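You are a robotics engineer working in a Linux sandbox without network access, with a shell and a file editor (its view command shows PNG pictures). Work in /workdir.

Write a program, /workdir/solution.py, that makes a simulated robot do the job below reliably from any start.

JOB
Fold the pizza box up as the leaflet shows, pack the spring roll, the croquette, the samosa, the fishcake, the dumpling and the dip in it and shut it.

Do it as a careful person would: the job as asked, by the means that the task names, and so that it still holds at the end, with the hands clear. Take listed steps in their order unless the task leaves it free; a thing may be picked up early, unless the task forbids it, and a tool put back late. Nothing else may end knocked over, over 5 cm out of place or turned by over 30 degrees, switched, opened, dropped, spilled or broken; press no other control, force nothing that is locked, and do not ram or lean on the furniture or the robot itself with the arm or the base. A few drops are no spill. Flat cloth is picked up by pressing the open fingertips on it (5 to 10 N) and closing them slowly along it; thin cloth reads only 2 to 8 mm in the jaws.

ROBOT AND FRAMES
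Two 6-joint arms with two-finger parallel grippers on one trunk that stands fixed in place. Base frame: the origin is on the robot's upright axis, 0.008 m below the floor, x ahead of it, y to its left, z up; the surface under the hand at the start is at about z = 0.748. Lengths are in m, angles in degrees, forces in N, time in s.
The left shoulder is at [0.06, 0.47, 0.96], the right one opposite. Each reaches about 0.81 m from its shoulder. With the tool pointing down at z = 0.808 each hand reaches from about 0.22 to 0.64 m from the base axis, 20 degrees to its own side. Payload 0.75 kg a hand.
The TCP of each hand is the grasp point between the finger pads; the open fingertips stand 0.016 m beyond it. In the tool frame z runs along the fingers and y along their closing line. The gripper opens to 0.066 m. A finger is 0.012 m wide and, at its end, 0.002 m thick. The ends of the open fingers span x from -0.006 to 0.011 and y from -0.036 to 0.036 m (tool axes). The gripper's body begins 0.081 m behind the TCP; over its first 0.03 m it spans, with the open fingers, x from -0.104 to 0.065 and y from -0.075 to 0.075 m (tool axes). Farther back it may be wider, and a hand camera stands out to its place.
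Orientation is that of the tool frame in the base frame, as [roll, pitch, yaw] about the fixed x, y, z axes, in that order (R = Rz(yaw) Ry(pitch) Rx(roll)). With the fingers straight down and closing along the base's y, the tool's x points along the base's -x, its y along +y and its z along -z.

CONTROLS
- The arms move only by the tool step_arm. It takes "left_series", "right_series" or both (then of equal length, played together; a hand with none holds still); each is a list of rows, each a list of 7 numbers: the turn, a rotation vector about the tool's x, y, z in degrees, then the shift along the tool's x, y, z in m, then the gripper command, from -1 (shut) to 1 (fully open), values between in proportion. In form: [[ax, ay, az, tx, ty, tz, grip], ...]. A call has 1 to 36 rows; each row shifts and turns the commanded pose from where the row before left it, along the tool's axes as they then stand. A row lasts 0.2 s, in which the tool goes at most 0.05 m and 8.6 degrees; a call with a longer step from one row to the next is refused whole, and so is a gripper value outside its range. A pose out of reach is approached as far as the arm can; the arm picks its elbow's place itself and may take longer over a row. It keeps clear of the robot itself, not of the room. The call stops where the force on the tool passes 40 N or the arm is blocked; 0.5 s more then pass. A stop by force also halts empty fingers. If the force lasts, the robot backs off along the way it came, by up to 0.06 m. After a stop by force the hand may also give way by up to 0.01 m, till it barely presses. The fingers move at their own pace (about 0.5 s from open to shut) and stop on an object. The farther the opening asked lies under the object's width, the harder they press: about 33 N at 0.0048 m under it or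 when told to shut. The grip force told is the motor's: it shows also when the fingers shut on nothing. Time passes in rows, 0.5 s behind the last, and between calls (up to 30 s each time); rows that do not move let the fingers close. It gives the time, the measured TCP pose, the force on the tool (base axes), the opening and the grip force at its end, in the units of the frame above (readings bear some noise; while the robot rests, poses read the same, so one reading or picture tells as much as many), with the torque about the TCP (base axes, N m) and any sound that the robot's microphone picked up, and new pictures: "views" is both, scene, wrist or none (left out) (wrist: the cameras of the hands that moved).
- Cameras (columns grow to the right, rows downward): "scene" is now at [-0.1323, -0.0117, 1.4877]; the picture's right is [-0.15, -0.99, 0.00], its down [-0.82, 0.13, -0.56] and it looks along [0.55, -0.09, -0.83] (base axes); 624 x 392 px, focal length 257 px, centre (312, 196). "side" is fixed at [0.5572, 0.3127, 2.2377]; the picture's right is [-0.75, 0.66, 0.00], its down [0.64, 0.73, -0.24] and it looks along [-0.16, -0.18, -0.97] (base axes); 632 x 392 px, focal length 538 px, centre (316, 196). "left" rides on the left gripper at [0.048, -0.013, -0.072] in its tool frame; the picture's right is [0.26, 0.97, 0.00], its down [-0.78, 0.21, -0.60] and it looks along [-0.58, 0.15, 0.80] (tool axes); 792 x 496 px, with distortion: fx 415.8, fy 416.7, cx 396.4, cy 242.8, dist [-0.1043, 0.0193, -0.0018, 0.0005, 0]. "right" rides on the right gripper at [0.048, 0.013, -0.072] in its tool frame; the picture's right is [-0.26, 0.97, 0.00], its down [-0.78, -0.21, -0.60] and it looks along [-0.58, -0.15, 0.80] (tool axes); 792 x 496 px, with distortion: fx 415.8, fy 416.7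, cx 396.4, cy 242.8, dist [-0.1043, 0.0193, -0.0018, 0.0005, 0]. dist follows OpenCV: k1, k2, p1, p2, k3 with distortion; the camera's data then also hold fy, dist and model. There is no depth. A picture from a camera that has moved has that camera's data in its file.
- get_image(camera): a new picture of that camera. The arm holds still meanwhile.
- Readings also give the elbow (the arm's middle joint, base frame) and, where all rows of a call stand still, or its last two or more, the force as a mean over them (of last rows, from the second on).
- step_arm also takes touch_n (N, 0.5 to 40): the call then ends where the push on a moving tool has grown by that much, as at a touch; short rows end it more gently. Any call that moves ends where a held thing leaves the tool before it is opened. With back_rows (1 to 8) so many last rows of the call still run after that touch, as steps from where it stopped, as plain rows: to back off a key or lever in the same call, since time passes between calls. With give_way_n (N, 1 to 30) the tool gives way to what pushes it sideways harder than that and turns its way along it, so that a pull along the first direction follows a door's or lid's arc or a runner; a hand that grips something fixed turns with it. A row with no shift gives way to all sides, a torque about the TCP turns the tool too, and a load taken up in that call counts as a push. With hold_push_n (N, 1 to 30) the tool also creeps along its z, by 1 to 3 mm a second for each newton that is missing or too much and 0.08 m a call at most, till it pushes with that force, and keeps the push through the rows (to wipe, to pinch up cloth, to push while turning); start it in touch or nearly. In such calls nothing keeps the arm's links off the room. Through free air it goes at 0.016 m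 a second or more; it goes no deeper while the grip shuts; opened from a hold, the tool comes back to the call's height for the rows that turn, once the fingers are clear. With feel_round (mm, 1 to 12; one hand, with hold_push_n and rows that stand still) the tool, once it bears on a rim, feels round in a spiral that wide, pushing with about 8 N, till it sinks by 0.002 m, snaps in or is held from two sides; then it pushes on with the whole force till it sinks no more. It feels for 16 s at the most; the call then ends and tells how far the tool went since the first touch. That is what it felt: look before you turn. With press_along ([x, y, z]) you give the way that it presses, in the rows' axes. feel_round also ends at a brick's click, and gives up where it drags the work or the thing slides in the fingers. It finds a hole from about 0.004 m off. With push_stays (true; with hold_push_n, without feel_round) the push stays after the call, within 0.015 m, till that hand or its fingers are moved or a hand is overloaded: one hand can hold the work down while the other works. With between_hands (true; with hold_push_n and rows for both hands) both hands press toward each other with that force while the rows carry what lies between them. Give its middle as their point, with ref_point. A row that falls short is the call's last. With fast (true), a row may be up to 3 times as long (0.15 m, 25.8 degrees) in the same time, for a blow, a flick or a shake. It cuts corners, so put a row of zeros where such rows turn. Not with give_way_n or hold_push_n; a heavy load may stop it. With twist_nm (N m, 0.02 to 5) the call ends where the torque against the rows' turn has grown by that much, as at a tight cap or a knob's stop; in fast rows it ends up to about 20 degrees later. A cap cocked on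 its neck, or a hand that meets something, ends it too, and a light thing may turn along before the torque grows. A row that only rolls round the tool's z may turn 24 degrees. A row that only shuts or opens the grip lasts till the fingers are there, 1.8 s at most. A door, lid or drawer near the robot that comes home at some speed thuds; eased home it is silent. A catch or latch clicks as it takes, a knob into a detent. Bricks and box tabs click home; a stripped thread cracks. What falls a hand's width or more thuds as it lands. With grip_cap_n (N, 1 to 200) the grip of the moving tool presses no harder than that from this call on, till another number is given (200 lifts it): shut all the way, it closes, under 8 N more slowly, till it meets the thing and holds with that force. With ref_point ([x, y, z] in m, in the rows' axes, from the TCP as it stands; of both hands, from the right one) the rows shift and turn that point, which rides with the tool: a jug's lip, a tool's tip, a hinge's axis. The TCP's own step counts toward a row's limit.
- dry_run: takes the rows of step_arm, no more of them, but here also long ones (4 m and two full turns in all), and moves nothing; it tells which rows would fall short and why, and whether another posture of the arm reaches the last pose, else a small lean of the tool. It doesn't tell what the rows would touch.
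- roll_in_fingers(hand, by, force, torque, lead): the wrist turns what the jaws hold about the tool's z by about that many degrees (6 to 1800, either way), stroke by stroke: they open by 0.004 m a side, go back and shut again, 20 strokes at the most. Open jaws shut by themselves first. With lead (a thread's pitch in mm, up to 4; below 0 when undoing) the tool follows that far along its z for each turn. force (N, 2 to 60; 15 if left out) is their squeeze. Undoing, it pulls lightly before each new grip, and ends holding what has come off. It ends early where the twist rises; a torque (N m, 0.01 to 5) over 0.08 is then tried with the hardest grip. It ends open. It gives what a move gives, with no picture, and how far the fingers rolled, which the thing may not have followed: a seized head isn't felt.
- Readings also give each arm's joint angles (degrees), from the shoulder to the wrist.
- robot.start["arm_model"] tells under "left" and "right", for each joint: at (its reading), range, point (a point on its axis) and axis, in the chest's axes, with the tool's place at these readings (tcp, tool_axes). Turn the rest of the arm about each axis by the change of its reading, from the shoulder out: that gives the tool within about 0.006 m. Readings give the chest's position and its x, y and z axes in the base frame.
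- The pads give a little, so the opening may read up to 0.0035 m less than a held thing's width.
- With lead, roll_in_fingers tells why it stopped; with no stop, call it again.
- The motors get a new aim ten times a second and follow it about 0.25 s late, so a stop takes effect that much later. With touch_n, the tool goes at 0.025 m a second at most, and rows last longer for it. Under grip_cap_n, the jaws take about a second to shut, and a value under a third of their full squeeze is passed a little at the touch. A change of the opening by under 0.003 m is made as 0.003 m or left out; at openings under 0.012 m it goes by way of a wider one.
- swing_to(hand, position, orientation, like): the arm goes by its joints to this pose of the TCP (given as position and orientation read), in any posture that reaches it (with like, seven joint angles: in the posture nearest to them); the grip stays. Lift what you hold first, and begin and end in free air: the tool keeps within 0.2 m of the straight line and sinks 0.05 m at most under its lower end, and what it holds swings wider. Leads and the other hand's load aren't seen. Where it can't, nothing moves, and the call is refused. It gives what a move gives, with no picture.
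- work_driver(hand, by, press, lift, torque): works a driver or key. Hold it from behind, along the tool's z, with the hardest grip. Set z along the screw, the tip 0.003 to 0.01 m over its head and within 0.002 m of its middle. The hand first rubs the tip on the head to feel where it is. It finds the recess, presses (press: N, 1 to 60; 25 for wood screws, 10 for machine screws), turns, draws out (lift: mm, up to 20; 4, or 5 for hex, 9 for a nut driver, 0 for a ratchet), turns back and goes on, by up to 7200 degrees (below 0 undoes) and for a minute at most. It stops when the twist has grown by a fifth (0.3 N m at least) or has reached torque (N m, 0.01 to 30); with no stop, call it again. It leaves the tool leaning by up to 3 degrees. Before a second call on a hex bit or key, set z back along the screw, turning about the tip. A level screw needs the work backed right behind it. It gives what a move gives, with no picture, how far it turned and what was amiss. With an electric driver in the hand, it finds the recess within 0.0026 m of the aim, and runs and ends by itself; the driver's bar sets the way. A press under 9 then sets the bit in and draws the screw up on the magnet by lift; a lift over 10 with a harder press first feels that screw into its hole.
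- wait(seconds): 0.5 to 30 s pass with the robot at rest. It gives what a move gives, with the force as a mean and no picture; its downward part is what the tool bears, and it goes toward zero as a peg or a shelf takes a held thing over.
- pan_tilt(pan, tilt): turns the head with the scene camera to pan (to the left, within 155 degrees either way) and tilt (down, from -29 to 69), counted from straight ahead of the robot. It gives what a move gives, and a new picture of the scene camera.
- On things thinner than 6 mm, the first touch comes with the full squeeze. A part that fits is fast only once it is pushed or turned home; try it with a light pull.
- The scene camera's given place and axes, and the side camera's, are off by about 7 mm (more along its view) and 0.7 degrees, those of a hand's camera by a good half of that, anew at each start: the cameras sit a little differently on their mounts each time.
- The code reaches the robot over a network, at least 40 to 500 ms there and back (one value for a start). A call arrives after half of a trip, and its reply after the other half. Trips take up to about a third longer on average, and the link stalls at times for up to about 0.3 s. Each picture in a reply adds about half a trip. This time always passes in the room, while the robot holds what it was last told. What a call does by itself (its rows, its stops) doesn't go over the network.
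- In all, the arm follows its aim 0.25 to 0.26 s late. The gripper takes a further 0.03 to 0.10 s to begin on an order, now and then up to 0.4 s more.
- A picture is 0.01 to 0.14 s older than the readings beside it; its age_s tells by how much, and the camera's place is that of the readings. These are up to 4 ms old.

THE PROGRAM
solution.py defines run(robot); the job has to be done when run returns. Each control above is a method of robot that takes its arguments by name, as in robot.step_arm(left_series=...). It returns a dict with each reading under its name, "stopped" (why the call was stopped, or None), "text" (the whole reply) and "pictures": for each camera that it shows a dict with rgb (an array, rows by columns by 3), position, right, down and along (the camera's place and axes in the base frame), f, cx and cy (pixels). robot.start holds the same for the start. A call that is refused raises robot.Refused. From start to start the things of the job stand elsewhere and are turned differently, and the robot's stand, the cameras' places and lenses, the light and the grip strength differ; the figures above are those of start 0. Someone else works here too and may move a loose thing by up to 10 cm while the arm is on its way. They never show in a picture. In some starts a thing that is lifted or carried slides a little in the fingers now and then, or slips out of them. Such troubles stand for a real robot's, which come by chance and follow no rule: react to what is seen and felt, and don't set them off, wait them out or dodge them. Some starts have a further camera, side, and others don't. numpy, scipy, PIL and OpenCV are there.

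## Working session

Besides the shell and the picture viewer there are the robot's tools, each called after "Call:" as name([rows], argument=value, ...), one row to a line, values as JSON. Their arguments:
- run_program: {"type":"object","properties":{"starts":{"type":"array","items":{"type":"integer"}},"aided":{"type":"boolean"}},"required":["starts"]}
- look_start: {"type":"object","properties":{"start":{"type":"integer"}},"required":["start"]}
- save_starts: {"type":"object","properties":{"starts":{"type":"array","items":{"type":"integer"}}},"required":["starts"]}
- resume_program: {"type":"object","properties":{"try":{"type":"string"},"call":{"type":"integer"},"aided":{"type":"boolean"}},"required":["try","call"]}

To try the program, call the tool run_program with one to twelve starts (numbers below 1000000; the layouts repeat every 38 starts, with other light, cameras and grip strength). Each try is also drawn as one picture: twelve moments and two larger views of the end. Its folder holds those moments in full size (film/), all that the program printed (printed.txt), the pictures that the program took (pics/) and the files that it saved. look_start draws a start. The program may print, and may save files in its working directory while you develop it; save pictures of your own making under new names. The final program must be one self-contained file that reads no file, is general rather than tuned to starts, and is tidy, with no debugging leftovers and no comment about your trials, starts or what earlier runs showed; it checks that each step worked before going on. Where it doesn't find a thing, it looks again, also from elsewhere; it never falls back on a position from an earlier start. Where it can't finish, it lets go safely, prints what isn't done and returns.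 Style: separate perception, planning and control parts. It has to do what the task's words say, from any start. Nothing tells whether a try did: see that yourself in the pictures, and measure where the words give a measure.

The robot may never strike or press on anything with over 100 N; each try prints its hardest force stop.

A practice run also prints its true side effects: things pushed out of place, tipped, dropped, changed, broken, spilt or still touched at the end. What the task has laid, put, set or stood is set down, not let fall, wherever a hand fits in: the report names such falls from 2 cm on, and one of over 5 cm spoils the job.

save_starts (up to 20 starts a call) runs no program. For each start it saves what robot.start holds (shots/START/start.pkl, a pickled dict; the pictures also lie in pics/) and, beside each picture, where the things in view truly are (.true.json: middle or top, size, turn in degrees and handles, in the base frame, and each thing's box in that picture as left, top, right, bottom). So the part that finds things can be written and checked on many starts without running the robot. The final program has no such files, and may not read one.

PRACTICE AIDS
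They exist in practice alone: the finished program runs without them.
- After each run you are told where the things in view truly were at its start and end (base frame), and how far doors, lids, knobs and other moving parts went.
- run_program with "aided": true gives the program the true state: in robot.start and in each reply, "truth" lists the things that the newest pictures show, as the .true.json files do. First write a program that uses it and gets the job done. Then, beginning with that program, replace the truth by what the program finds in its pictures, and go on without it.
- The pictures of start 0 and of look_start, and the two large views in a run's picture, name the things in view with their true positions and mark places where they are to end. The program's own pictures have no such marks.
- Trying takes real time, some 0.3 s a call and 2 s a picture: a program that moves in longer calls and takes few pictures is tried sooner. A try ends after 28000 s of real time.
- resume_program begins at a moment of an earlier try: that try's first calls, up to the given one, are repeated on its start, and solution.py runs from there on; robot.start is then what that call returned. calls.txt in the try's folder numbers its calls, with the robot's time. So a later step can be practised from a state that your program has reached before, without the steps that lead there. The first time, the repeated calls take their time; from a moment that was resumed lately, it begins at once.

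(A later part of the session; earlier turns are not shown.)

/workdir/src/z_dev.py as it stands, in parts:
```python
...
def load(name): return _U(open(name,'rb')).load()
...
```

```bash
cd /workdir; cat src/h_lid.py src/i_food.py src/j_shut.py src/y_run.py src/z_dev.py; cat st.sh mk.sh
```

```text
# ===========================================================================
# Control: the lid
# ===========================================================================

def near_present(box, names, within):
    return {name: (max(box.angles[name] - within, 0), box.angles[name] + within) for name in names}


def rounded_angles(box, names):
    return [5 * round(box.angles[name] / 5) for name in names]


def leave_lid(bench, way):
    """The hand behind the back wall goes out from under the lid, which sinks after it."""
    arm, pose = bench.arms[way.side], partial(way.pose, bench.box)
    arm.stay(2, push=0)
    arm.move(pose(0.2, 0.036, -48), pose(0.3, 0.045, -52), metres=0.012, gap=0)
    arm.move(pose(0.38, 0.1, -45))
    bench.expect({"back wall": 40, "lid": 20})
    bench.stand_back(arm)


def raise_back_wall(bench):
    """The lid's crease is the softer one, so the fingers have to push on the back wall itself."""
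    for _ in bends(bench, "back wall", 17):
        angles = rounded_angles(bench.box, LID)
        way, _ = bench.get_ready(back_wall_task(*angles))
        arm, pose = bench.arms[way.side], partial(way.pose, bench.box)
        path, push = pose(*np.transpose(behind_lid(*angles))), pose(*np.transpose(BACK_WALL_PUSH))
        bench.doubt = dict.fromkeys(BACK, (0, 70))
        if sum(angles[:2]) < 10:
            bench.slip_under(arm, pose([0.415, 0.388], 0.005, -42), -HALF_LENGTH, 9)
        arm.move(*path[1:-1], gap=0, squeeze=10)
        snap('left','scene') #DBG
        bench.slip_under(arm, [path[-1], *push[:2]], -HALF_LENGTH, 12)
        snap('left','scene') #DBG
        arm.move(*push[2:], metres=0.006)
        arm.stay(push=-5 * bench.box.frame[:3, 1], finger=0)
        bench.rig.wait(25)
        snap('left','scene') #DBG
        leave_lid(bench, way)


def fold_wings(bench):
    for name in WINGS:
        for _ in bends(bench, name, 86):
            raise_back_wall(bench)
            way, _ = bench.get_ready(wing_task(name, *rounded_angles(bench.box, (*BACK, name))))
            bench.doubt = near_present(bench.box, BACK, 16) | {name: (0, 130)}
            twist(bench, way, name, bench.box, 30)


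def fold_flap(bench):
    for _ in bends(bench, "lid flap", 62):
        raise_back_wall(bench)
        way, _ = bench.get_ready(flap_task(*rounded_angles(bench.box, LID)))
        arm, box = bench.arms[way.side], bench.box

        def lead(*states):
            wall, lid, flap = np.vstack([np.linspace(*pair, 10) for pair in zip(states, states[1:])]).T
            arm.move(*way.pose(lid_at(box, wall, lid), flap))

        bench.doubt = dict.fromkeys(BACK, (0, 60)) | {"lid flap": (0, 120)}
        arm.move(*way.pose(box, box.angles["lid flap"], back=[0.04, 0]), gap=way.gap)
        arm.settle()
        arm.grip_card()
        lead([box.angles[name] for name in LID], *FLAP_FOLD[:2])
        bench.rig.wait(30)
        snap('left','scene') #DBG
        lead(*FLAP_FOLD[1:])
        arm.let_go(way.gap)
        arm.back_off(0.06)
        bench.expect(dict(zip(LID, (30, 10, 75))))
        bench.look(arm)


# ===========================================================================
# Control: packing
# ===========================================================================

FOOD_SQUEEZE = 4  # N; soft food keeps a dent from 7 N on


def bring_box_near(bench):
    raise_back_wall(bench)
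    bench.release_hold()
    tasks = [closing_task(*rounded_angles(bench.box, LID)), *[reach_task(food.slot) for food in reversed(FOODS.values())]]
    bench.move_box(tasks)


def sight_food(bench, arm, name):
    """Finds a food precisely from close above; tells whether it lies where it was thought to, else forgets its place."""
    world = bench.world
    expected, period = world.foods.pop(name), FOODS[name].period
    found = find_foods(bench.rig.views([arm.side]), [name], place(expected), 0, expected[2, 3], world.solids()).get(name)
    if found is None or np.linalg.norm(place(found) - place(expected)) > 0.02:
        return False
    turned = (yaw_of(found) - yaw_of(expected) + period / 2) % period - period / 2
    world.foods[name] = flat_pose(*place(found), yaw_of(expected) + turned)
    return abs(turned) < 12


def seek_food(bench, name):
    """Looks over the board, the box and the table round them, from more and more places, till the food is found."""
    world, arm = bench.world, bench.arms["right"]
    bench.rest(bench.arms["left"])
    ends = apply(world.board, [(0, -0.08, 0), (0, 0.08, 0)])
    middle = (place(world.board) + place(bench.box.frame)) / 2
    search = partial(find_foods, middle=middle, reach=0.33, height=world.table_height + BOARD_HEIGHT / 2)
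    stances, views = [arm.joints], bench.rig.views(HANDS)
    for targets in [middle], ends, [place(bench.box.frame), middle], [*ends, place(bench.box.frame)]:
        for target in targets:
            for q in most_varied(bench.planner.viewpoints(arm.side, [target], 0.3, (-35, -15, 5)), stances, 1):
                stances.append(q)
                bench.travel(arm, forward(arm.side, q), FULL_GAP)
                views += bench.rig.views([arm.side])
        found = search(views, [name], solids=world.solids())
        if found:
            break
    found = found or search(views, FOODS, solids=bench.box.solids)
    world.foods |= {food: world.on_surface(frame) for food, frame in found.items()}
    if name not in found:
        raise Setback(f"the {name} was not found")


def pick(arm, name, pose):
    """Takes a food softly; tells whether it sits well in the jaws."""
    arm.move(pose @ shift(z=-0.04), gap=width_of(name) + 0.018)
    arm.settle()
    arm.move(pose, metres=0.008)
    dbg('pick lag',mm(place(arm.hand)-place(pose))) #DBG
    if not arm.is_held_up(0.007):
        arm.settle(0.002)
        arm.stay(4, gap=0, squeeze=FOOD_SQUEEZE)
        arm.shut(FOOD_SQUEEZE)
        fsnap(arm,name) #DBG
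        if -0.005 < arm.gap - FOODS[name].gap < 0.008:
            return True
    arm.let_go(width_of(name) + 0.018)
    arm.back_off(0.07)
    return False


def set_down(arm, pose):
    arm.move(shift(z=0.012) @ pose, metres=0.012)
    arm.settle(0.003)
    arm.move(shift(z=0.001) @ pose, metres=0.004)
    dbg('place lag',mm(place(arm.hand)-place(arm.aim)),'g%.1f'%(arm.gap*1e3)) #DBG
    arm.carrying = False
    arm.stay(4, gap=arm.gap + 0.012)
    arm.back_off(0.055, metres=0.012)
    arm.move(pose @ FOOD_HOVER, gap=FULL_GAP)


def carry(world, arm, name, stage):
    """Takes the held food to the stage's goal; if it slips out or the arm is held up, its place is left unknown."""
    start = world.foods.pop(name)
    path = carry_path(world, start, stage.goal) @ stage.grip
    arm.carrying = True
    try:
        arm.move(path[0], metres=0.012)
        arm.take_bearings()
        arm.move(*path[1:], path[-1], shift(z=0.024) @ stage.goal @ stage.grip, degrees=6)
        set_down(arm, stage.goal @ stage.grip)
        world.foods[name] = stage.goal
    except Setback:
        arm.carrying = False
        arm.move(*[shift(z=path[0, 2, 3] - arm.aim[2, 3]) @ arm.aim] * 5)
        if abs(arm.gap - FOODS[name].gap) < 0.008:
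            arm.move(path[0])
            set_down(arm, start @ stage.grip)


def pack(bench, name):
    world = bench.world

    def is_packed():
        return name in world.foods and FoodPlanner(bench.planner, name).is_home()

    for _ in attempts(is_packed, f"the {name} did not get into the box", 8):
        if name not in world.foods:
            seek_food(bench, name)
            continue
        stage = FoodPlanner(bench.planner, name).next_stage()
        dbg('stage',name,stage.side,'tilt',round(np.degrees(np.arccos(-stage.grip[2,2]))),'merit %.2f'%stage.merit,mm(place(world.foods[name])),'->',mm(place(stage.goal))) #DBG
        arm = bench.arms[stage.side]
        bench.rest(bench.arms[OTHER[stage.side]])
        bench.travel(arm, world.foods[name] @ stage.grip @ FOOD_HOVER, FULL_GAP)
        if sight_food(bench, arm, name) and pick(arm, name, world.foods[name] @ stage.grip):
            carry(world, arm, name, stage)
            if name in world.foods:
                sight_food(bench, arm, name)
            bench.look(arm)


# ===========================================================================
# Control: shutting the box
# ===========================================================================

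def push_lid_over(bench, push, stop):
    """While the box is stopped from the front, one finger stands the back wall up and the other one tips the lid.

    Tells whether the wings went in; if not, the lid is let back.
    """
    pusher, stopper = bench.arms[push.side], bench.arms[stop.side]
    pose, backward = partial(push.pose, bench.box), bench.box.frame[:3, 1]
    stops = stop.pose(bench.box, *np.transpose(BOX_STOP))
    bench.travel(stopper, stops[0], 0)
    stopper.move(stops[1])
    stopper.settle()
    stopper.move(stops[2], metres=0.005)
    bench.doubt = dict.fromkeys(BACK, (0, 70))
    pusher.move(*pose(*np.transpose(behind_lid(*rounded_angles(bench.box, LID))))[1:-1], gap=0, squeeze=FULL_SQUEEZE)
    pusher.settle()
    snap('left','scene') #DBG
    pusher.move(pose(0.185, 0.006, -48), *pose(*np.transpose(BACK_WALL_PUSH))[:-1], metres=0.008)
    stopper.stay(2, push=3 * backward, finger=0)
    snap('left','scene') #DBG
    for share in np.linspace(0, 1, 5)[1:]:
        key = np.add(np.multiply(BACK_WALL_PUSH[-2], 1 - share), np.multiply(LID_PUSH[0], share))
        pusher.move(*[pose(*key, -share * FULL_GAP / 2)] * 2, gap=share * FULL_GAP)
        snap('left','scene') #DBG
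    path = pose(*np.transpose(LID_PUSH), -FULL_GAP / 2)
    pusher.move(path[1], metres=0.003, push=-4 * backward, finger=pusher.finger_toward(-Z))
    snap('left','scene') #DBG
    pusher.move(path[2], degrees=2)
    snap('left','scene') #DBG
    pusher.move(path[3], degrees=1, push=0)
    dbg('pusher lag',mm(pusher.lag)) #DBG
    stopper.stay(2, push=0)
    stopper.move(stops[1], stops[0] @ shift(z=-0.02))
    if pusher.lag < 0.012:
        stopper.move(stop.pose(bench.box, *tuck_key(*FLAP_TUCK[0])) @ shift(z=-0.03), gap=FULL_GAP)
        bench.expect({"back wall": 90, "lid": 64})
        bench.doubt = {"lid": (25, 80)}
        bench.look(stopper, roam=False)
        if bench.box.angles["lid"] > 50:
            return True
    pusher.move(path[1], path[0], degrees=4)
    bench.doubt = dict.fromkeys(BACK, (0, 70)) | dict.fromkeys((*WINGS, "lid flap"), (40, 110))
    leave_lid(bench, push)
    return False


def tuck_flap(bench, way):
    """One finger brings the lid down while the other pushes the flap in, the farther the more often it meets the wall."""
    arm = bench.arms[way.side]

    def lead(keys, **options):
        for lid, lean, gap in keys:
            arm.move(*[way.pose(bench.box, *tuck_key(lid, lean, gap, **options))] * 3,
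                     gap=gap, squeeze=FULL_SQUEEZE, metres=0.005, degrees=3)
            snap('right','scene') #DBG

    lead(FLAP_TUCK[:1])
    arm.settle()
    lead(FLAP_TUCK[1:2])
    for reach in 0.164, 0.157, 0.15:
        lead(FLAP_TUCK[2:4], reach=reach)
        if not arm.is_held_up(0.005):
            lead(FLAP_TUCK[4:])
            return
    raise Setback("the flap does not go in behind the front wall")


def press_lid_home(bench, way):
    arm = bench.arms[way.side]
    arm.move(way.pose(bench.box, *tuck_key(*LID_HOME)), metres=0.005, degrees=3, gap=LID_HOME[2])
    arm.press(-6 * Z, arm.finger_toward(Z))
    bench.rig.wait(30)
    snap('right','scene') #DBG
    arm.stay(2, push=0)
    arm.back_off(0.09, metres=0.008)


def lid_opening(box):
    return 180 - sum(box.angles[name] for name in BACK)


def shut_box(bench):
    for attempt in attempts(lambda: lid_opening(bench.box) < 3.3, "the lid does not stay shut"):
        ranges = {"back wall": (40, 92), "lid": (20, 96)}
        if lid_opening(bench.box) < 12:  # the flap is still inside
            stop, = bench.get_ready(lid_press_task())
            bench.doubt = ranges
            press_lid_home(bench, stop)
        else:
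            bench.doubt = {"lid flap": (30, 100)} if attempt else {}
            push, stop = bench.get_ready(closing_task(*rounded_angles(bench.box, LID)))
            if not push_lid_over(bench, push, stop):
                fold_wings(bench)
                bring_box_near(bench)
                continue
            bench.doubt = ranges
            tuck_flap(bench, stop)
            press_lid_home(bench, stop)
            bench.arms[push.side].back_off(0.08, metres=0.01)
        bench.expect(dict.fromkeys(LID + WINGS, 90))
        bench.stand_back(bench.arms[stop.side])


# ===========================================================================
# Control: the whole job
# ===========================================================================

STEPS = [("find the things", Bench.survey), ("fold the sides up", fold_sides), ("fold the ears in", fold_ears),
         ("roll the front wall over", fold_front), ("raise the back wall", raise_back_wall),
         ("fold the wings in", fold_wings), ("fold the lid flap in", fold_flap),
         ("bring the box to the board", bring_box_near),
         *[(f"pack the {name}", partial(pack, name=name)) for name in FOODS], ("shut the box", shut_box)]


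def see_through(bench, text, step):
    """Does a step; after a setback the hands let go, look again and try anew. Tells whether the step got done."""
    for looker in None, *HANDS, *HANDS, "left":
        try:
            if step is Bench.survey:
                bench.rest_arms()
            elif looker:
                bench.stand_back(bench.arms[looker])
            step(bench)
            return True
        except (Setback, ValueError) as setback:
            print(f"Trying to {text}: {setback}")
            exc(setback) #DBG
            bench.let_go()
    return False


def run(robot):
    bench = Bench(robot)
    steps = list(STEPS)
    while steps and see_through(bench, *steps[0]):
        steps.pop(0)
    with suppress(Setback):
        bench.rest_arms()
    print("Not done: " + "; ".join(text for text, _ in steps) if steps else "The box is folded, packed and shut.")

# ---- development harness ----
import pickle, builtins, time, traceback, sys
np.set_printoptions(precision=3, suppress=True, linewidth=200)
class Log:
    def __init__(s,robot):
        s.robot=robot; s.log=[]; s.start=robot.start; s.Refused=robot.Refused; s.T={}; s.age={}; s.add('start',{},robot.start)
    def add(s,n,k,r):
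        s.log.append((n,k,{a:(b if a!='pictures' else {c:{x:y for x,y in p.items() if x!='rgb'} for c,p in b.items()}) for a,b in r.items() if a!='text'}))
        for c,p in r.get('pictures',{}).items():
            p['file']='c%04d_%s.jpg'%(s.n(),c); cv2.imwrite(p['file'],p['rgb'][...,::-1],[cv2.IMWRITE_JPEG_QUALITY,95,cv2.IMWRITE_JPEG_SAMPLING_FACTOR,cv2.IMWRITE_JPEG_SAMPLING_FACTOR_444])
        if n=='step_arm': s.T={}
        for t in r.get('truth',[]) if r.get('pictures') else []: s.T[t['name'].replace('pizza box ','').replace('left','near').replace('right','far').replace('lid wing','wing')]=t
        if r.get('stopped'): dbg('STOPPED',r['stopped'][:110])
        if r.get('heard'): dbg('HEARD',r['heard'])
        for a in r:
            if 'leant' in a or 'out of reach' in a: dbg('NOTE',a,r[a])
    def n(s): return len(s.log)-1+CALL0
    def __getattr__(s,n):
        if n.startswith('__'): raise AttributeError(n)
        def f(**k):
            r=getattr(s.robot,n)(**k); s.add(n,k,r); return r
        return f
def dbg(*a): builtins.print('[%d]'%LOG.n() if LOG else '',*a,file=OUT or sys.stdout,flush=True)
def short(n): return ''.join(w[0] for w in n.split())+('g' if 'wing' in n else '')
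def mm(v): return ' '.join(str(int(round(1e3*x))) for x in np.ravel(v))
class _P(pickle.Pickler):
    def persistent_id(s,o):
        if o is LOG and o is not None: return 'LOG'
        if (isinstance(o,type) or type(o) is type(dbg)) and globals().get(o.__name__) is o and o.__module__==Log.__module__: return o.__name__
class _U(pickle.Unpickler):
    def persistent_load(s,i): return globals()[i]
def dump(name,state):
    with open(name,'wb') as f: _P(f).dump(state)
def load(name): return _U(open(name,'rb')).load()
def checkpoint(name,state): dump('ck_%s.pkl'%name.replace(' ','_'),(LOG.n(),state)); dbg('CK',name,'t=%d real=%d'%(state.rig.reply['clock'],time.time()-T0))
def light(v): return dict(camera=v.camera,joints=v.joints,gaps=v.gaps,picture={k:x for k,x in v.picture.items() if k!='rgb'})
def box_report(b,names=()):
    T=LOG.T; t=T.get('pizza box'); s='box %s y%.1f'%(mm(place(b.frame)[:2]),yaw_of(b.frame))
    if t: s+=' err %s %.1f t%g'%(mm(place(b.frame)-t['centre']),yaw_of(b.frame)-t['yaw'],t['tilt'])
    for n in PANELS:
        tv=T.get(n,{}).get('now')
        if n in names or (tv is not None and abs(tv-b.angles[n])>6): s+=' %s%s=%d'%('' if n in names else '!',short(n),round(b.angles[n]))+('' if tv is None else '/%d'%round(tv))
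    return s
def snap(*cams):
    if 'truth' not in LOG.start: return
    for c in cams: r=LOG.get_image(camera=c)
    t=LOG.T.get('pizza box'); R=[x for n,k,x in LOG.log if 'clock' in x and 'left_wrist_force' in x][-1]; h=cams[0]
    dbg('snap',*([mm(t['centre']),'y%g t%g'%(t['yaw'],t['tilt'])] if t else []),*['%s%d'%(short(n),round(LOG.T[n]['now'])) for n in PANELS if n in LOG.T and abs(LOG.T[n]['now'])>1],'F%d,%d,%d g%.1f'%(*R[h+'_wrist_force'],R[h+'_finger_gap']*1e3))
def fsnap(arm,name):
    if 'truth' not in LOG.start: return
    LOG.get_image(camera=arm.side); t=LOG.T.get(name); dbg('  ',name,*([mm(t['centre']),'y%g t%g'%(t['yaw'],t['tilt']),'in hand',mm(apply(inverse(arm.hand),t['centre']))] if t else []),'g%.1f f%.1f'%(arm.gap*1e3,arm.rig.reply[arm.side+'_finger_force']))
LOOKS=[]; FLOOKS=[]
def _foods(r,views,names,middle,reach,height,solids=()):
    a=(middle,reach,height,solids)
    FLOOKS.append(dict(views=[light(v) for v in views],names=list(names),args=a,truth=dict(LOG.T),result=r)); dump('flooks.pkl',FLOOKS); T=LOG.T
    dbg('foods',len(FLOOKS)-1,*[n[:3]+'%d'%(100*SCORES.get(n,0))+(':none' if n not in r else ':?' if n not in T else ':'+mm((place(r[n])-T[n]['centre'])[:2]).replace(' ',',')) for n in names])
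def wrap(owner,name,after):
    get,put=(owner.__getitem__,owner.__setitem__) if isinstance(owner,dict) else (partial(getattr,owner),partial(setattr,owner)); f=get(name)
    def g(*a,**k):
        try: r=f(*a,**k)
        except Setback as e:
            if LOG: after(e,*a,**k)
            raise
        if LOG: after(r,*a,**k)
        return r
    put(name,g)
def _track(r,views,world,ranges,*a,**k):
    bad=isinstance(r,Setback); LOOKS.append(dict(n=LOG.n(),views=[light(v) for v in views],frame=world.box.frame,angles=world.box.angles,ranges=ranges,truth=dict(LOG.T),result=None if bad else (r.frame,r.angles)))
    dbg('look',len(LOOKS)-1,*(('FAIL',r,box_report(world.box,ranges)) if bad else (box_report(r,ranges),)))
def _survey(r,b):
    if isinstance(r,Setback): return
    c=b.rig.calibration; T={t['name']:t for n,k,x in LOG.log for t in x.get('truth',[])}; LOG.T={'pizza box':T['pizza box']} if T else {}
    dbg('survey',box_report(b.box),'leaf',mm(place(b.world.leaflet)[:2]),round(yaw_of(b.world.leaflet)),'off',*[o.round(1) for o in c.offsets.values()],*[n[:2]+(str(round(1e3*np.linalg.norm((place(F)-T[n]['centre'])[:2]))) if n in T else '') for n,F in b.world.foods.items()])
def _cal(r,views,*a): dump('survey.pkl',[light(v) for v in views])
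wrap(globals(),'find_foods',_foods); wrap(globals(),'track_box',_track); wrap(globals(),'calibrate',_cal); wrap(globals(),'find_things',_cal); wrap(Bench,'survey',_survey)
def wayname(w): return w.side[0]+str([round(float(x),3) if not isinstance(x,str) else short(x) for x in w.pose.args]+[float(x) for x in w.pose.keywords.values()]).replace(' ','').replace("'",'').replace('.0,',',').replace('.0]',']')
wrap(Planner,'find_move',lambda r,*a:dbg('MOVE',*((r,) if isinstance(r,Setback) else (wayname(r[0]),'to',mm(place(r[1][-1])[:2]),round(yaw_of(r[1][-1]))))))
wrap(Bench,'get_ready',lambda r,*a:isinstance(r,Setback) or dbg('ready',*[wayname(w) for w in r]))
wrap(Arm,'grip_card',lambda r,a:0.0012<a.gap<0.003 or dbg('grip gap',a.gap))
STEPS[0]=(STEPS[0][0],Bench.survey)
def exc(e): dbg('EXC',[(f.name,f.lineno) for f in traceback.extract_tb(e.__traceback__) if f.name not in('g','run','main','steps','see_through')],repr(e))
def steps(job,a,b=99):
    for i,(text,action) in list(enumerate(STEPS))[a:b]:
        if not see_through(job,text,action): dbg('GAVE UP',text); job.rest_arms(); return
        checkpoint(str(i),job); save(job)
def save(job): pickle.dump(LOG.log,open('log.pkl','wb')); dump('looks.pkl',(job.rig.calibration,job.world,LOOKS))
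LOG=OUT=None; CALL0=0; T0=time.time()
def run(robot):
    global LOG,OUT,CALL0,T0
    OUT=open('out.txt','w'); LOG=Log(robot); T0=time.time()
    if RESUME and robot.start['clock']>1:
        CALL0,job=min(map(load,RESUME),key=lambda c:sum(np.linalg.norm(np.subtract(c[1].rig.reply[h+'_position'],robot.start[h+'_position'])) for h in HANDS) if 'left_position' in robot.start else abs(c[1].rig.reply['clock']+1-robot.start['clock']))
    else: job=Bench(LOG)
    try: main(job)
    except Exception as e: exc(e)
    finally: save(job); checkpoint('end',job)
#!/bin/bash
# st.sh first last [run_start ...]
cd /workdir; a=$1; echo "def main(job): steps(job,$1,$2+1)" > /tmp/main.py; shift; shift; cks=""
for r in "$@"; do d=runs/${r%_*}_start${r#*_}; cks="$cks $d/ck_$((a-1)).pkl"; echo -n "$d "; grep "CK $((a-1)) " $d/out.txt; done
./mk.sh /tmp/main.py $cks
#!/bin/bash
# mk.sh main.py [checkpoint.pkl ...]
cd /workdir; m=$1; shift
(cat src/[a-z]_*.py $m; echo -n "RESUME=["; for f in "$@"; do echo -n "'/workdir/$(ls $f)',"; done; echo "]") > solution.py
python3 -m py_compile solution.py
```

```bash
cd /workdir; grep -h "NOTE.*out of reach" runs/08[5-8]_start*/out.txt | cut -c1-220 | sort | uniq | head -40
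```

```text
[1683] NOTE right hand out of reach, approached as far as the arm can row 1 (row 1: the arm is stretched; short by 0.0 m and 5.0 degrees)
[656] NOTE right hand out of reach, approached as far as the arm can row 3 (row 3: the arm would meet the robot's body; short by 0.006 m and 1.0 degrees)
[657] NOTE right hand out of reach, approached as far as the arm can row 1 (row 1: the arm would meet the robot's body; short by 0.007 m and 1.0 degrees)
[658] NOTE right hand out of reach, approached as far as the arm can row 1 (row 1: the arm would meet the robot's body; short by 0.01 m and 1.0 degrees)
[679] NOTE right hand out of reach, approached as far as the arm can row 3 (row 3: the arm would meet the robot's body; short by 0.004 m and 0.0 degrees)
[718] NOTE right hand out of reach, approached as far as the arm can row 3 (row 3: the arm would meet the robot's body; short by 0.006 m and 1.0 degrees)
[796] NOTE right hand out of reach, approached as far as the arm can row 3 (row 3: the arm would meet the robot's body; short by 0.007 m and 1.0 degrees)
[833] NOTE right hand out of reach, approached as far as the arm can row 2 (row 2: the arm would meet the robot's body; short by 0.005 m and 1.0 degrees)
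[939] NOTE right hand out of reach, approached as far as the arm can row 1 (row 1: the arm is stretched; short by 0.0 m and 4.0 degrees)
```

```bash
cd /workdir; cat src/d_plan.py | head -330
```

```text
# ===========================================================================
# Planning: hand poses against the box
# ===========================================================================
# A spin of 1 or -1 picks one of the two ways round that the hand can take the same grip.

def pry_pose(name, along, skew, spin, box, inside, height, lean, gap):
    """One fingertip stands so far inside a crease; the other reaches out over the panel and is raised by the lean."""
    return (Box(box.frame).crease(name, 0) @ shift(-inside, along, height) @ turn(-Y, lean) @ turn(Z, skew) @ shift(gap / 2)
            @ axes(-Z, spin * Y))


def grip_pose(name, along, pitch, spin, box, angle, radius, back=0.0):
    """The jaws lie on both faces of a panel folded by the angle; the fingers point at the crease, less the pitch.

    Where a wing is folded far, the hand leans away from the lid to leave the inner finger room.
    """
    lean = np.interp(angle, (120, 165), (0, -18 * np.sign(along) * (name in WINGS)))
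    return box.crease(name, angle) @ shift(radius, along) @ turn(X, lean) @ turn(Z, pitch) @ shift(back) @ axes(-X, spin * Y)


def poke_pose(x, roll, box, y, z, lean, offset=0.0):
    """The hand leans toward the front about a point of the box frame; the jaws' middle lies the offset behind it."""
    return box.frame @ shift(x, y, z) @ turn(X, lean) @ shift(y=offset) @ turn(Z, roll) @ DOWN


def lid_point(wall, lid, reach):
    """y and z, in the box frame, of a point on the lid's outer face at a distance from its crease."""
    return place(BLANK.folded({"back wall": wall}).crease("lid", lid) @ shift(reach, 0, -CARD))[..., 1:].T


SIGHT = 18  # degrees off the fingers' direction at which a hand's camera has its clearest view


def viewpoint(target, heading, tilt, distance):
    """Hand pose from which its camera looks at the target."""
    return (shift(*target) @ turn(Z, heading) @ turn(-Y, tilt + SIGHT) @ shift(z=distance) @ turn(Y, SIGHT) @ DOWN
            @ shift(*-place(CAMERA_MOUNT["left"]) * (1, 0, 1)))


def rest_poses(side, target):
    """Hand poses out of the other arm's way, with the target in sight."""
    spots = SHOULDER[side] + np.array([(0.23, -0.04, 0.08), (0.21, -0.04, 0.17), (0.16, 0.13, 0.17)]) * (1, SIGN[side], 1)
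    x, y, z = (target - spots - 0.09 * Z).T
    heading, tilt = np.degrees([np.arctan2(y, x), np.arctan2(np.hypot(x, y), -z)])
    return flat_pose(*spots.T, heading) @ turn(-Y, np.clip(tilt - SIGHT, 0, 35)) @ DOWN


def survey_poses(side, variant):
    spots = {"left": [(0.36, 0.19, -8, 25), (0.3, 0.2, 0, 0), (0.34, 0.28, 60, 0), (0.3, 0.42, 0, 0), (0.34, 0.45, -90, 0)],
             "right": [(0.26, -0.16, 0, 0), (0.29, -0.35, 40, 0), (0.39, -0.36, 90, 0)]}
    x, y, yaw, tilt = np.transpose(spots[side])
    return flat_pose(x, y, 1.04 + 0.012 * variant, yaw + 6 * variant) @ turn(-Y, tilt) @ DOWN


# ===========================================================================
# Planning: the ways in which each piece of work can be done
# ===========================================================================
# A task is a list of options. An option is a tuple of ways that are all needed, the working hand's first.

BLANK = Box(SAME)
TRAY = BLANK.folded(dict.fromkeys(SIDES + EARS + FRONT, 90))
OVERFOLD = dict.fromkeys(SIDES, 141) | dict.fromkeys(EARS, 160) | dict.fromkeys(WINGS, 172)
SIDE_GRIP = 0.019  # how near to a side's crease the fingertips have to be for the jaws to bend it
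PRESS_DEPTH = 0.02  # how far below the fingertips the command of a pressing hand lies


class Way:
    """One hand's part in a task.

    It has a pose function and, in the box frame, key poses (the first in free air), points that the card sweeps,
    and points that need the table under them.
    A hand that holds the box still does so at the second key pose, pressing down with some newtons.
    """

    def __init__(self, side, pose, keys, gap, cost=0.0, sweep=(), footing=(), press=0):
        self.side, self.pose, self.keys, self.gap, self.cost, self.press = side, pose, np.array(keys), gap, cost, press
        self.sweep, self.footing = np.reshape(sweep, (-1, 3)), np.reshape(footing, (-1, 3))


def sweep_of(box, name, angles):
    """Points that the card passes through as a crease is folded."""
    return np.vstack([apply(box.folded({name: np.array(angles)}).panel_frame(part), at_height(PANELS[part].outline, 0))
                      .reshape(-1, 3) for part in carried_by([name])])


def side_by_side(works, holds):
    """Those pairs of a working and a holding way whose hands keep clear of each other."""
    def apart(work, hold):
        spans = hand_balls(work.keys, work.gap)[:, :, None] - hand_balls(hold.keys[1], hold.gap)
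        return (np.linalg.norm(spans, axis=-1) - HAND_BALLS[:, 3] - HAND_BALLS[:, 3:]).min()

    return [(work, hold) for work, hold in product(works, holds) if work.side != hold.side and apart(work, hold) > 0.015]


@cache
def pry_task(name, alongs=(0, -0.04, 0.04, -0.07, 0.07), skew=0):
    options = []
    for side, along, spin in product(HANDS, alongs, (1, -1)):
        pose = partial(pry_pose, name, along, skew, spin)
        keys = [pose(BLANK, *key, FULL_GAP) for key in
                ((-0.02, 0.095, -8), (0.012, 0.05, -5), (0.012, -0.008, -5), (0.012, -PRESS_DEPTH, 0), (0.012, -PRESS_DEPTH, 30))]
        pin = place(pose(BLANK, 0.012, 0, 0, 0))
        options.append((Way(side, pose, keys, FULL_GAP, 2 * abs(along), sweep_of(BLANK, name, [30]), pin),))
    return options


def ear_root_task(ear):
    """Ways to pry a side up at the root of an ear, whose raised edge gives the finger a better hold.

    The hand stands askew, so that its other finger keeps out of the slit beside the ear.
    """
    side = PANELS[ear].parent
    end = PANELS[ear].crease[:3, 0] @ PANELS[side].crease[:3, 1]
    return pry_task(side, (0.1 * end,), 9 * end)


@cache
def ear_lift_task(side):
    return [lift + pry for ear in EARS if PANELS[ear].parent == side
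            for lift, pry in product(pry_task(ear, (0,)), ear_root_task(ear))]


@cache
def side_fold_task(name):
    options = []
    for side, along, pitch, spin in product(HANDS, (0, -0.05, 0.05), (0, -20, 20), (1, -1)):
        pose = partial(grip_pose, name, along, pitch, spin)
        keys = [*shift(0.015 * SIGN[name.split()[0]]) @ pose(BLANK, 90, [0.075, SIDE_GRIP]),
                *pose(BLANK, [85, 110, OVERFOLD[name]], SIDE_GRIP)]
        options.append((Way(side, pose, keys, FULL_GAP, abs(along) + abs(pitch) / 200),))
    return options


@cache
def carry_ways(name):
    ways = []
    for side, along, pitch, spin in product(HANDS, (0, -0.05, 0.05), (0, -30, 30), (1, -1)):
        pose = partial(grip_pose, name, along, pitch, spin)
        ways.append(Way(side, pose, pose(BLANK, 88, 0.025, [0.055, 0]), 0.045, abs(along) + abs(pitch) / 300))
    return ways


@cache
def pin_ways():
    """Ways to hold the blank still by pressing on a part that lies flat."""
    ways = []
    for side, y, lean in (("right", -0.125, 50), ("right", -0.135, 30), ("right", -0.19, 45), ("right", -0.2, 25),
                          ("left", 0.2, -25), ("left", 0.3, 0)):
        for x, roll in product((-0.07, 0, 0.07), (0, 90, 180, 270)):
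            pose = partial(poke_pose, x, roll, y=y, lean=lean)
            ways.append(Way(side, pose, pose(BLANK, z=[0.05, CARD, -0.01]), 0.0, footing=(x, y, 0), press=8))
    return ways


def twist_ways(box, name, start, sides, radius, height, slants):
    """Ways to grip an upright panel from above, at a height over the middle of its crease, and turn it."""
    up = PANELS[name].crease[:3, 1] @ PANELS[PANELS[name].parent].crease[:3, 0]
    ways = []
    for side, (rank, slant), spin in product(sides, enumerate(slants), (1, -1)):
        pose = partial(grip_pose, name, up * height, up * (90 - slant), spin, radius=radius)
        keys = [pose(box, start, back=0.045), *pose(box, np.linspace(start, OVERFOLD[name], 7))]
        ways.append(Way(side, pose, keys, 0.035 if name in WINGS else 0.045, rank / 20))
    return ways


@cache
def ear_task(name, start=0):
    return side_by_side(twist_ways(TRAY, name, start, HANDS, 0.04, 0.005, [0]), pin_ways())


def poke_ways(side, xs, rolls, keys, gap, sweep=(), footing=()):
    poses = [partial(poke_pose, x, roll) for x, roll in product(xs, rolls)]
    return [Way(side, pose, [pose(BLANK, *key) for key in keys], gap, 2 * abs(pose.args[0] - xs[0]), sweep, footing)
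            for pose in poses]


@cache
def slide_ways():
    keys = [(0.07, 0.07, 0), (0.07, -0.008, 0)]
    return [way for side in HANDS
            for way in poke_ways(side, (0, -0.04, 0.04), (0, 180), keys, FULL_GAP, footing=(-0.04, 0.1, 0))]


STANDING = 50  # the angle from which a side can be gripped from above


def standing_sides(box):
    return [name for name in SIDES if box.angles[name] > STANDING]


def moving_ways(box):
    """Ways to take the box by a side, clear of the lid; while no side stands, to press on the blank."""
    lid = [solid for name, solid in zip(PANELS, box.placed(SAME).solids) if name in carried_by(["lid"])]
    return [way for name in standing_sides(box) for way in carry_ways(name)
            if min((solid.distance(hand_balls(way.keys, way.gap)) - HAND_BALLS[:, 3]).min() for solid in lid) > 0.01
            ] or slide_ways()


def hold_ways(side, name, ys, pitches, press):
    """Ways to hold the tray down by a side, the hand leaning toward the front by the pitch."""
    ways, s = [], SIGN[name.split()[0]]
    for y, pitch, spin in product(ys, pitches, (1, -1)):
        pose = partial(grip_pose, name, y * s, -pitch * s, spin)
        keys = [*pose(BLANK, 90, 0.03, [0.08, 0]), pose(BLANK, 90, 0.015)]
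        ways.append(Way(side, pose, keys, 0.04, abs(y - ys[0]) + abs(pitch - pitches[0]) / 200,
                        footing=(s * HALF_WIDTH, y, 0), press=press))
    return ways


WALL_TOP_EDGE = -0.1003  # y of the crease above the inner wall


@cache
def front_task():
    """The right hand rolls the front over while the left one holds the tray; then that one pinches and presses it home."""
    options = []
    for name, roll in zip(SIDES, (0, 180)):
        x = 0.068 * SIGN[name.split()[0]]
        wedges = poke_ways("right", [x], [roll], [(-0.228, 0.06, 30), (-0.222, 0.005, 32), (-0.207, 0.005, 38),
                                                  (-0.069, 0.045, 43, -0.026)], 0.0)
        pinches = poke_ways("left", [-x], [roll], [(WALL_TOP_EDGE, 0.085, 0), (-0.103, 0.006, 0)], 0.062)
        presses = poke_ways("left", (0, -0.04, 0.04), (90, 270), [(WALL_TOP_EDGE, 0.1, 0), (WALL_TOP_EDGE, 0.03, 0)], 0.0)
        options += product(wedges, hold_ways("left", name, (0.04, 0), (0, -20, -35), 12), pinches, presses)
    return options


@cache
def tray_ways():
    return [way for name in SIDES for way in hold_ways("right", name, [-0.05], (35, 25, 45), 15)]


def lid_at(box, wall, lid):
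    return box.folded({"back wall": wall, "lid": lid})


def behind_lid(wall, lid, flap):
    """y, z and lean of shut fingers that get under the lid's edge, stand it up and go down behind it."""
    edge = PANELS["lid"].width + PANELS["lid flap"].width * max(np.cos(np.radians(flap)), 0)
    totals = np.linspace(max(wall + lid - 8, 2), max(wall + lid - 8, 93), 10)
    y, z = lid_point(wall, totals - wall, np.linspace(edge - 0.016, 0.185, 10))
    leans = np.interp(totals, (0, 25), (-42, -60))
    crease_y, crease_z = lid_point(wall, 90, 0)
    return [(y[0] + 0.04, max(z[0] + 0.02, 0.07), leans[0]), *zip(y, z, leans),
            (crease_y - 0.003, crease_z + 0.06, -60), (crease_y + 0.022, 0.035, -55), (0.185, 0.005, -48)]


BACK_WALL_PUSH = [(0.138, 0.005, -48), (0.137, 0.02, -48), (0.123, 0.032, -48), (0.11, 0.036, -48)]


def back_wall_ways(wall, lid, flap, xs=(0, -0.05, 0.05), more_keys=()):
    keys = [*behind_lid(wall, lid, flap), *BACK_WALL_PUSH, *more_keys]
    return poke_ways("left", xs, (0, 180), keys[:1] + keys[1:11:3] + keys[11:], 0.0,
                     sweep_of(TRAY.folded({"back wall": wall, "lid flap": flap}), "lid", np.linspace(lid, 90 - wall, 8)))


@cache
def back_wall_task(wall=0, lid=0, flap=0):
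    return list(product(back_wall_ways(wall, lid, flap), tray_ways()))


@cache
def wing_task(name, wall=35, lid=5, start=0):
    return list(product(twist_ways(lid_at(TRAY, wall, lid), name, start, ["left"], 0.037, 0.054, (15, 10, 5, 0, -10)),
                        tray_ways()))


FLAP_FOLD = [(18, 22, 90), (18, 22, 125), (18, 22, 90), (25, 33, 78)]  # angles of back wall, lid and flap


@cache
def flap_task(wall=35, lid=5, flap=0):
    wall, lid, flap = np.transpose([(wall, lid, flap)] * 2 + FLAP_FOLD + FLAP_FOLD[-1:])
    works = []
    for along, pitch, spin in product((0, -0.04, 0.04), (0, -15, 15), (1, -1)):
        pose = partial(grip_pose, "lid flap", along, pitch, spin, radius=0.025)
        keys = pose(lid_at(TRAY, wall, lid), flap, back=np.r_[0.045, np.zeros(len(flap) - 2), 0.045])
        works.append(Way("left", pose, keys, 0.05, 2 * abs(along) + abs(pitch) / 150))
    return list(product(works, tray_ways()))


LID_PUSH = [(0.123, 0.034, -70), (0.11, 0.036, -68), (0.11, 0.036, -36), (0.11, 0.036, -34)]  # the lower of the open fingers
BOX_STOP = [(-0.135, 0.1, 50), (-0.122, 0.042, 50), (-0.112, 0.042, 50)]
FLAP_TUCK = [(58, 25, 0.062), (74, 25, 0.062), (75, 32, 0.036), (83.5, 33, 0.03), (84, 15, 0.032), (84.5, 15, 0.06)]
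LID_HOME = (90, 20, 0.06)


def tuck_key(lid, lean, gap, reach=0.172):
    """One fingertip lies on the lid, at that angle, near its edge; the other hangs over the edge, before the flap."""
    return *lid_point(90, lid, reach), lean, -gap / 2


@cache
def closing_task(wall=30, lid=5, flap=75):
    """The left hand pushes the lid over from behind while the right one stops the box and then tucks the flap in."""
    pushes = back_wall_ways(wall, lid, flap, [0], [(*key, -FULL_GAP / 2) for key in LID_PUSH])
    tucks = [tuck_key(*key) for key in (*FLAP_TUCK, LID_HOME)]
    return list(product(pushes, poke_ways("right", [0], (0, 180), BOX_STOP + tucks, 0.0)))


@cache
def lid_press_task():
    return [(way,) for way in poke_ways("right", [0], (0, 180), [tuck_key(*FLAP_TUCK[0]), tuck_key(*LID_HOME)], FULL_GAP)]


@cache
def reach_task(slot):
    """The right hand, which can get at the foods, gets to a place in the box."""
    poses = [flat_pose(*slot, [0.08, 0.01], yaw) @ turn(-Y, 25) @ DOWN for yaw in (60, 90, 120)]
    return [(Way("right", None, keys, 0.05),) for keys in poses]


def folds_left(box):
    """The folding tasks that the box still needs, in their order."""
    needs = [(task(name), name, angle) for name in SIDES
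             for task, angle in ((ear_lift_task, 7), (pry_task, STANDING), (side_fold_task, 68))]
    needs += [(ear_task(name), name, 60) for name in EARS]
    needs += [(front_task(), "front wall", 70), (back_wall_task(), "lid", 15)]
    needs += [(wing_task(name), name, 60) for name in WINGS] + [(flap_task(), "lid flap", 60)]
    return [task for task, name, angle in needs if box.angles[name] < angle]


# ===========================================================================
# Planning: choosing ways, places for the box and routes for the arms
# ===========================================================================

def joint_margin(q):
    return np.minimum(q - JOINT_LOW, JOINT_HIGH - q).min(-1)


def joint_line(start, goal):
```

```bash
cd /workdir; python3 - <<'E'
import pickle,numpy as np
np.set_printoptions(precision=4,suppress=True,linewidth=200)
L=pickle.load(open('runs/088_start30/log.pkl','rb'))
for i in (656,657,658):
    n,k,r=L[i]; print(i,[v for a,v in r.items() if 'out of reach' in a]); print(np.array(k['right_series'])[:4])
E
cat dev/ed.py; sed -n 330,520p src/d_plan.py
```

```text
656 ["row 3 (row 3: the arm would meet the robot's body; short by 0.006 m and 1.0 degrees)"]
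[[ 0.2727 -0.6987  0.0523 -0.0049 -0.0014  0.0043 -1.    ]
 [ 0.299  -0.7631  0.0616 -0.0054 -0.0016  0.0046 -1.    ]
 [ 0.2739 -0.7028  0.0539 -0.0049 -0.0014  0.0044 -1.    ]]
657 ["row 1 (row 1: the arm would meet the robot's body; short by 0.007 m and 1.0 degrees)"]
[[ 0.3108 -0.8191  0.0518 -0.0055 -0.0016  0.0046 -1.    ]
 [ 0.3497 -0.9053  0.0609 -0.0063 -0.0018  0.006  -1.    ]
 [ 0.3494 -0.9028  0.0603 -0.0062 -0.0017  0.006  -1.    ]]
658 ["row 1 (row 1: the arm would meet the robot's body; short by 0.01 m and 1.0 degrees)"]
[[ 0.3812 -0.9828  0.0652 -0.0067 -0.0019  0.0065 -1.    ]
 [ 0.382  -0.9825  0.0648 -0.0067 -0.0019  0.0065 -1.    ]
 [ 0.3828 -0.9823  0.0644 -0.0067 -0.0019  0.0065 -1.    ]]
import sys,glob
def rep(old,new,count=1):
    hits=[f for f in glob.glob('/workdir/src/*.py') if old in open(f).read()]
    assert len(hits)==1,(old[:70],hits); s=open(hits[0]).read(); assert count==0 or s.count(old)==count,(old[:70],s.count(old)); open(hits[0],'w').write(s.replace(old,new))
def span(a,b,new):
    hits=[f for f in glob.glob('/workdir/src/*.py') if a in open(f).read()]
    assert len(hits)==1,(a,hits); s=open(hits[0]).read(); assert s.count(a)==1,a; i=s.index(a); j=s.index(b,i+len(a)) if b else len(s); open(hits[0],'w').write(s[:i]+new+s[j:])
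def joint_line(start, goal):
    return np.linspace(start, goal, int(np.max(abs(goal - start) / (3.5, 3.5, 5, 6, 6, 6))) + 2)[1:]


EASILY, BARELY = 0.12, -0.15  # merits that will do: as a rule, and where there is no better place


class Planner:
    """Rates poses by their ease: 1 with room to spare, 0 at the limit of the joints or of the free space."""

    def __init__(self, world, calibration):
        self.world, self.calibration = world, calibration

    def things(self):
        """What stands on the table besides the box, each with the distance to keep from it."""
        world = self.world
        return [(LEAFLET.at(world.leaflet), 0.015), (BOARD.at(world.board), 0.004)] + [
            (FOOD_SOLIDS[name].at(frame), 0.006) for name, frame in world.foods.items()]

    @staticmethod
    def clearance(balls, things):
        """How much room an arm has to spare; its upper arm may come near the robot's body."""
        lower = len(BALL_RADII) - len(LINK_SHARES)
        spare = [(solid.distance(balls) - BALL_RADII).min(-1) - margin for solid, margin in things]
        spare += [(solid.distance(balls) - BALL_RADII)[..., :lower].min(-1) - 0.016 for solid in ROBOT_BODY]
        return np.min(spare, axis=0)

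    def ease(self, side, poses, gap, things):
        q = joints_for(side, poses)
        balls = arm_balls(side, q, gap)
        lowest = (balls[..., 2] - BALL_RADII)[..., 2 * len(FINGER_BALLS):].min(-1)
        room = np.minimum(self.clearance(balls, things), lowest - np.minimum(self.world.table_height, poses[..., 2, 3]))
        return np.minimum(np.minimum(joint_margin(q - self.calibration.offsets[side]) / 10, 1), room / 0.02)

    def on_map(self, layer, points):
        return map_coordinates(self.world.table_map[layer], np.moveaxis(TABLE_GRID.cells(points), -1, 0), order=1, cval=-1)

    def card_room(self, points):
        """How far the card is from touching something."""
        solids = [*ROBOT_BODY, LEAFLET.at(self.world.leaflet), BOARD.at(self.world.board @ shift(z=0.02))]
        return np.min([solid.distance(points).min(-1) for solid in solids], axis=0)

    def way_ease(self, way, frames):
        poses = frames[:, None] @ way.keys
        q = joints_for(way.side, poses)
        # The wrist must not come straight between two key poses either.
        least_bend = np.minimum(q[:, 1:, 4], q[:, :-1, 4]) * np.cos(np.radians(np.diff(q[..., 3]) / 2))
        margins = np.hstack([joint_margin(q - self.calibration.offsets[way.side]), least_bend - JOINT_LOW[4]])
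        ease = np.minimum(margins.min(1) / 10, 1)
        ease[abs(np.diff(q, axis=1)).max((1, 2)) > 170] = -1
        able = ease > BARELY
        if able.any():
            poses = poses[able]
            limits = [self.ease(way.side, poses, way.gap, self.things()).min(1)]
            limits += list((self.on_map(0, apply(frames[able], way.footing)).T - 0.006) / 0.02)
            if len(way.sweep):
                limits.append((self.card_room(apply(frames[able], way.sweep)) - 0.004) / 0.015)
            ease[able] = np.min(limits, axis=0)
        return ease

    def rate(self, task, frames):
        """The merit of each option with the box at each frame; it is negative where the option can't be done."""
        eases = {way: self.way_ease(way, frames) for way in set().union(*task)}
        return np.array([np.min([eases[way] for way in option], axis=0) * (1 - sum(way.cost for way in option))
                         for option in task])

    def choose(self, task, held=None, least=EASILY):
        """The best option with the box where it is, if possible one that keeps the held way; None without any."""
        merits = self.rate(task, self.world.box.frame[None])[:, 0]
        best = np.argmax(merits + [held in option and merit > 0.2 for option, merit in zip(task, merits)])
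        return task[best] if merits[best] > least else None

    def sides_in_order(self):
        """The side that is begun or easier to get at comes first; the far one if the blank has to be moved anyway."""
        def readiness(name):
            merits = [self.rate(task(name), box.frame[None]).max() for task in (ear_lift_task, pry_task)]
            return box.angles[name] // 7 + max(min(merits), EASILY + 0.01 * (name == "far side"))

        box = self.world.box
        return sorted(SIDES, key=readiness, reverse=True)

    def box_room(self, frames):
        """How much room the box has to spare at each frame."""
        box = self.world.box.placed(SAME)
        rim = np.flatnonzero(RIM_PARTS < len(PANELS))[::4]
        outline = np.vstack([moved(box.frames[RIM_PARTS[rim]], RIM_POINTS[rim]), sweep_of(box, "floor", [0])])
        outline = apply(frames, outline[(abs(outline[:, 0]) > 0.09) | (abs(outline[:, 1]) > 0.1)])
        floor = apply(frames, at_height(0.8 * PANELS["floor"].outline, 0))
        return np.min([self.card_room(outline) - 0.012, self.on_map(1, outline).min(-1) - 0.012,
                       self.on_map(0, floor).min(-1)], axis=0)

    def place_scores(self, tasks, frames, least):
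        """A place has to serve the first task, and is the better the more of the following ones it serves too."""
        room, scores = self.box_room(frames), 0
        merit = np.where(room > 0, 0.5 + room / 0.02, -1)
        for rank, task in enumerate(tasks):
            able = merit > least
            if able.any():
                merit[able] = np.minimum(merit[able], self.rate(task, frames[able]).max(0))
            scores += np.where(merit > least, np.minimum(merit, 0.7) * (1 if rank else 3), 0 if rank else -np.inf)
        return scores

    def good_places(self, tasks, spacing, least):
        """Steps in x, y and yaw to places for the tasks, the best and nearest first."""
        now = self.world.box.frame
        yaws = np.arange(-48, 49, spacing * 640) if standing_sides(self.world.box) else yaw_of(now)
        x, y, yaw = np.reshape(np.meshgrid(np.arange(0.25, 0.6, spacing), np.arange(-0.1, 0.45, 0.0125), yaws), (3, -1))
        frames = flat_pose(x, y, now[2, 3], yaw)
        steps = np.column_stack([x - now[0, 3], y - now[1, 3], yaw - yaw_of(now)])
        scores = -2 * np.hypot(steps[:, 0], steps[:, 1]) - abs(steps[:, 2]) / 200
        scores += np.concatenate([self.place_scores(tasks, frames[i:i + 1000], least) for i in range(0, len(frames), 1000)])
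        return steps[np.argsort(-scores)[:min(np.isfinite(scores).sum(), 100)]]

    def find_move(self, tasks):
        """The way to move the box to a good place for the tasks, and its frames on the way there."""
        now, ways = self.world.box.frame, moving_ways(self.world.box)
        even = np.linspace(0, 1, 11)
        early, late = np.minimum(2 * even, 1), np.maximum(2 * even - 1, 0)
        timings = [(even, even, even), *product((late, early), (early, late), (even, early, late))]
        for spacing, least in (0.0125, EASILY), (0.00625, BARELY):
            for step, timing in product(self.good_places(tasks, spacing, least + 0.1), timings):
                dx, dy, turned = step[:, None] * timing
                path = shift(dx, dy) @ now @ turn(Z, turned)
                room = self.box_room(path)
                if room.min() > min(room[0], -0.002) - 0.002:
                    merits = self.rate([(way,) for way in ways], path).min(1)
                    if merits.max() > least:
                        return ways[merits.argmax()], path
        raise Setback("there is no place to which the box can be moved for the next step")

    def route(self, side, start, goal, gap, other_balls):
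        """Joint angles from start to goal that keep the arm clear of everything."""
        table = Solid(np.array([[0, 0, 1, -self.world.table_height]]))
        things = [(solid, 0) for solid in [table, *self.world.box.solids, *[solid for solid, _ in self.things()]]]

        def room(q):
            balls = arm_balls(side, q, gap)
            spans = cdist(balls.reshape(-1, 3), other_balls).reshape(*balls.shape[:-1], -1)
            return np.minimum(self.clearance(balls, things), ((spans - BALL_RADII).min(-1) - BALL_RADII).min(-1))

        ends = np.array([start, goal])
        end_room = room(ends).min()
        if room(joint_line(start, goal)).min() > min(0.03, end_room - 0.001):
            return joint_line(start, goal)
        hands = forward(side, ends)
        away = shift(*0.1 * unit((place(hands) - place(self.world.box.frame)) * (1, 1, 0)).T)
        raised = [*shift(z=[0.03, 0.07, 0.12, 0.2, 0.3])[:, None] @ hands, *shift(z=[0.02, 0.2])[:, None] @ away @ hands,
                  hands @ shift(z=-0.07)]
        raised = joints_for(side, np.concatenate(raised))
        drawn_in = [np.r_[q[0], bend, q[3:]] for q in ends for bend in ((-20, 90), (-10, 60), (-25, 120))]
        nodes = np.vstack([ends, raised[joint_margin(raised) > 0], drawn_in])
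        costs, least = np.zeros((2, len(nodes), len(nodes)))
        for i, j in combinations(range(len(nodes)), 2):
            rooms = room(joint_line(nodes[i], nodes[j]))
            costs[i, j] = np.sum(1 + (np.maximum(0.04 - rooms, 0) / 0.012) ** 4)
            least[i, j] = least[j, i] = rooms.min()
        _, toward_goal = shortest_path(costs, directed=False, indices=1, return_predecessors=True)
        path, node = [], 0
        while node != 1:
            if least[node, toward_goal[node]] < min(0.004, end_room) - 0.003:
                raise Setback(f"the {side} arm has no free route")
            path += list(joint_line(nodes[node], nodes[toward_goal[node]]))
            node = toward_goal[node]
        return path

    def rest_pose(self, side):
        poses = rest_poses(side, place(self.world.box.frame))
        things = self.things() + [(solid, 0.01) for solid in self.world.box.solids]
        return poses[np.minimum(self.ease(side, poses, FULL_GAP, things), 0.5).argmax()]

    def viewpoints(self, side, targets, distance, tilts=(-15, 5, 25)):
        """Joint angles at which a hand's camera looks at one of the targets from free space."""
        heading, tilt = np.reshape(np.meshgrid(np.arange(0, 360, 30), tilts), (2, -1))
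        poses = np.concatenate([viewpoint(target, heading, tilt, distance) for target in targets])
        things = self.things() + [(solid, 0.02) for solid in self.world.box.solids]
        return joints_for(side, poses[self.ease(side, poses, FULL_GAP, things) > 0.9])


def most_varied(stances, taken, count):
    """Picks joint angles that differ as much as can be from those taken and from each other."""
    picked = []
    while len(picked) < min(count, len(stances)):
        weights = np.array([1.5, 1.5, 1, 1.5, 1.5, 0.5])
        picked.append(stances[cdist(stances * weights, (taken + picked) * weights).min(1).argmax()])
    return picked
```

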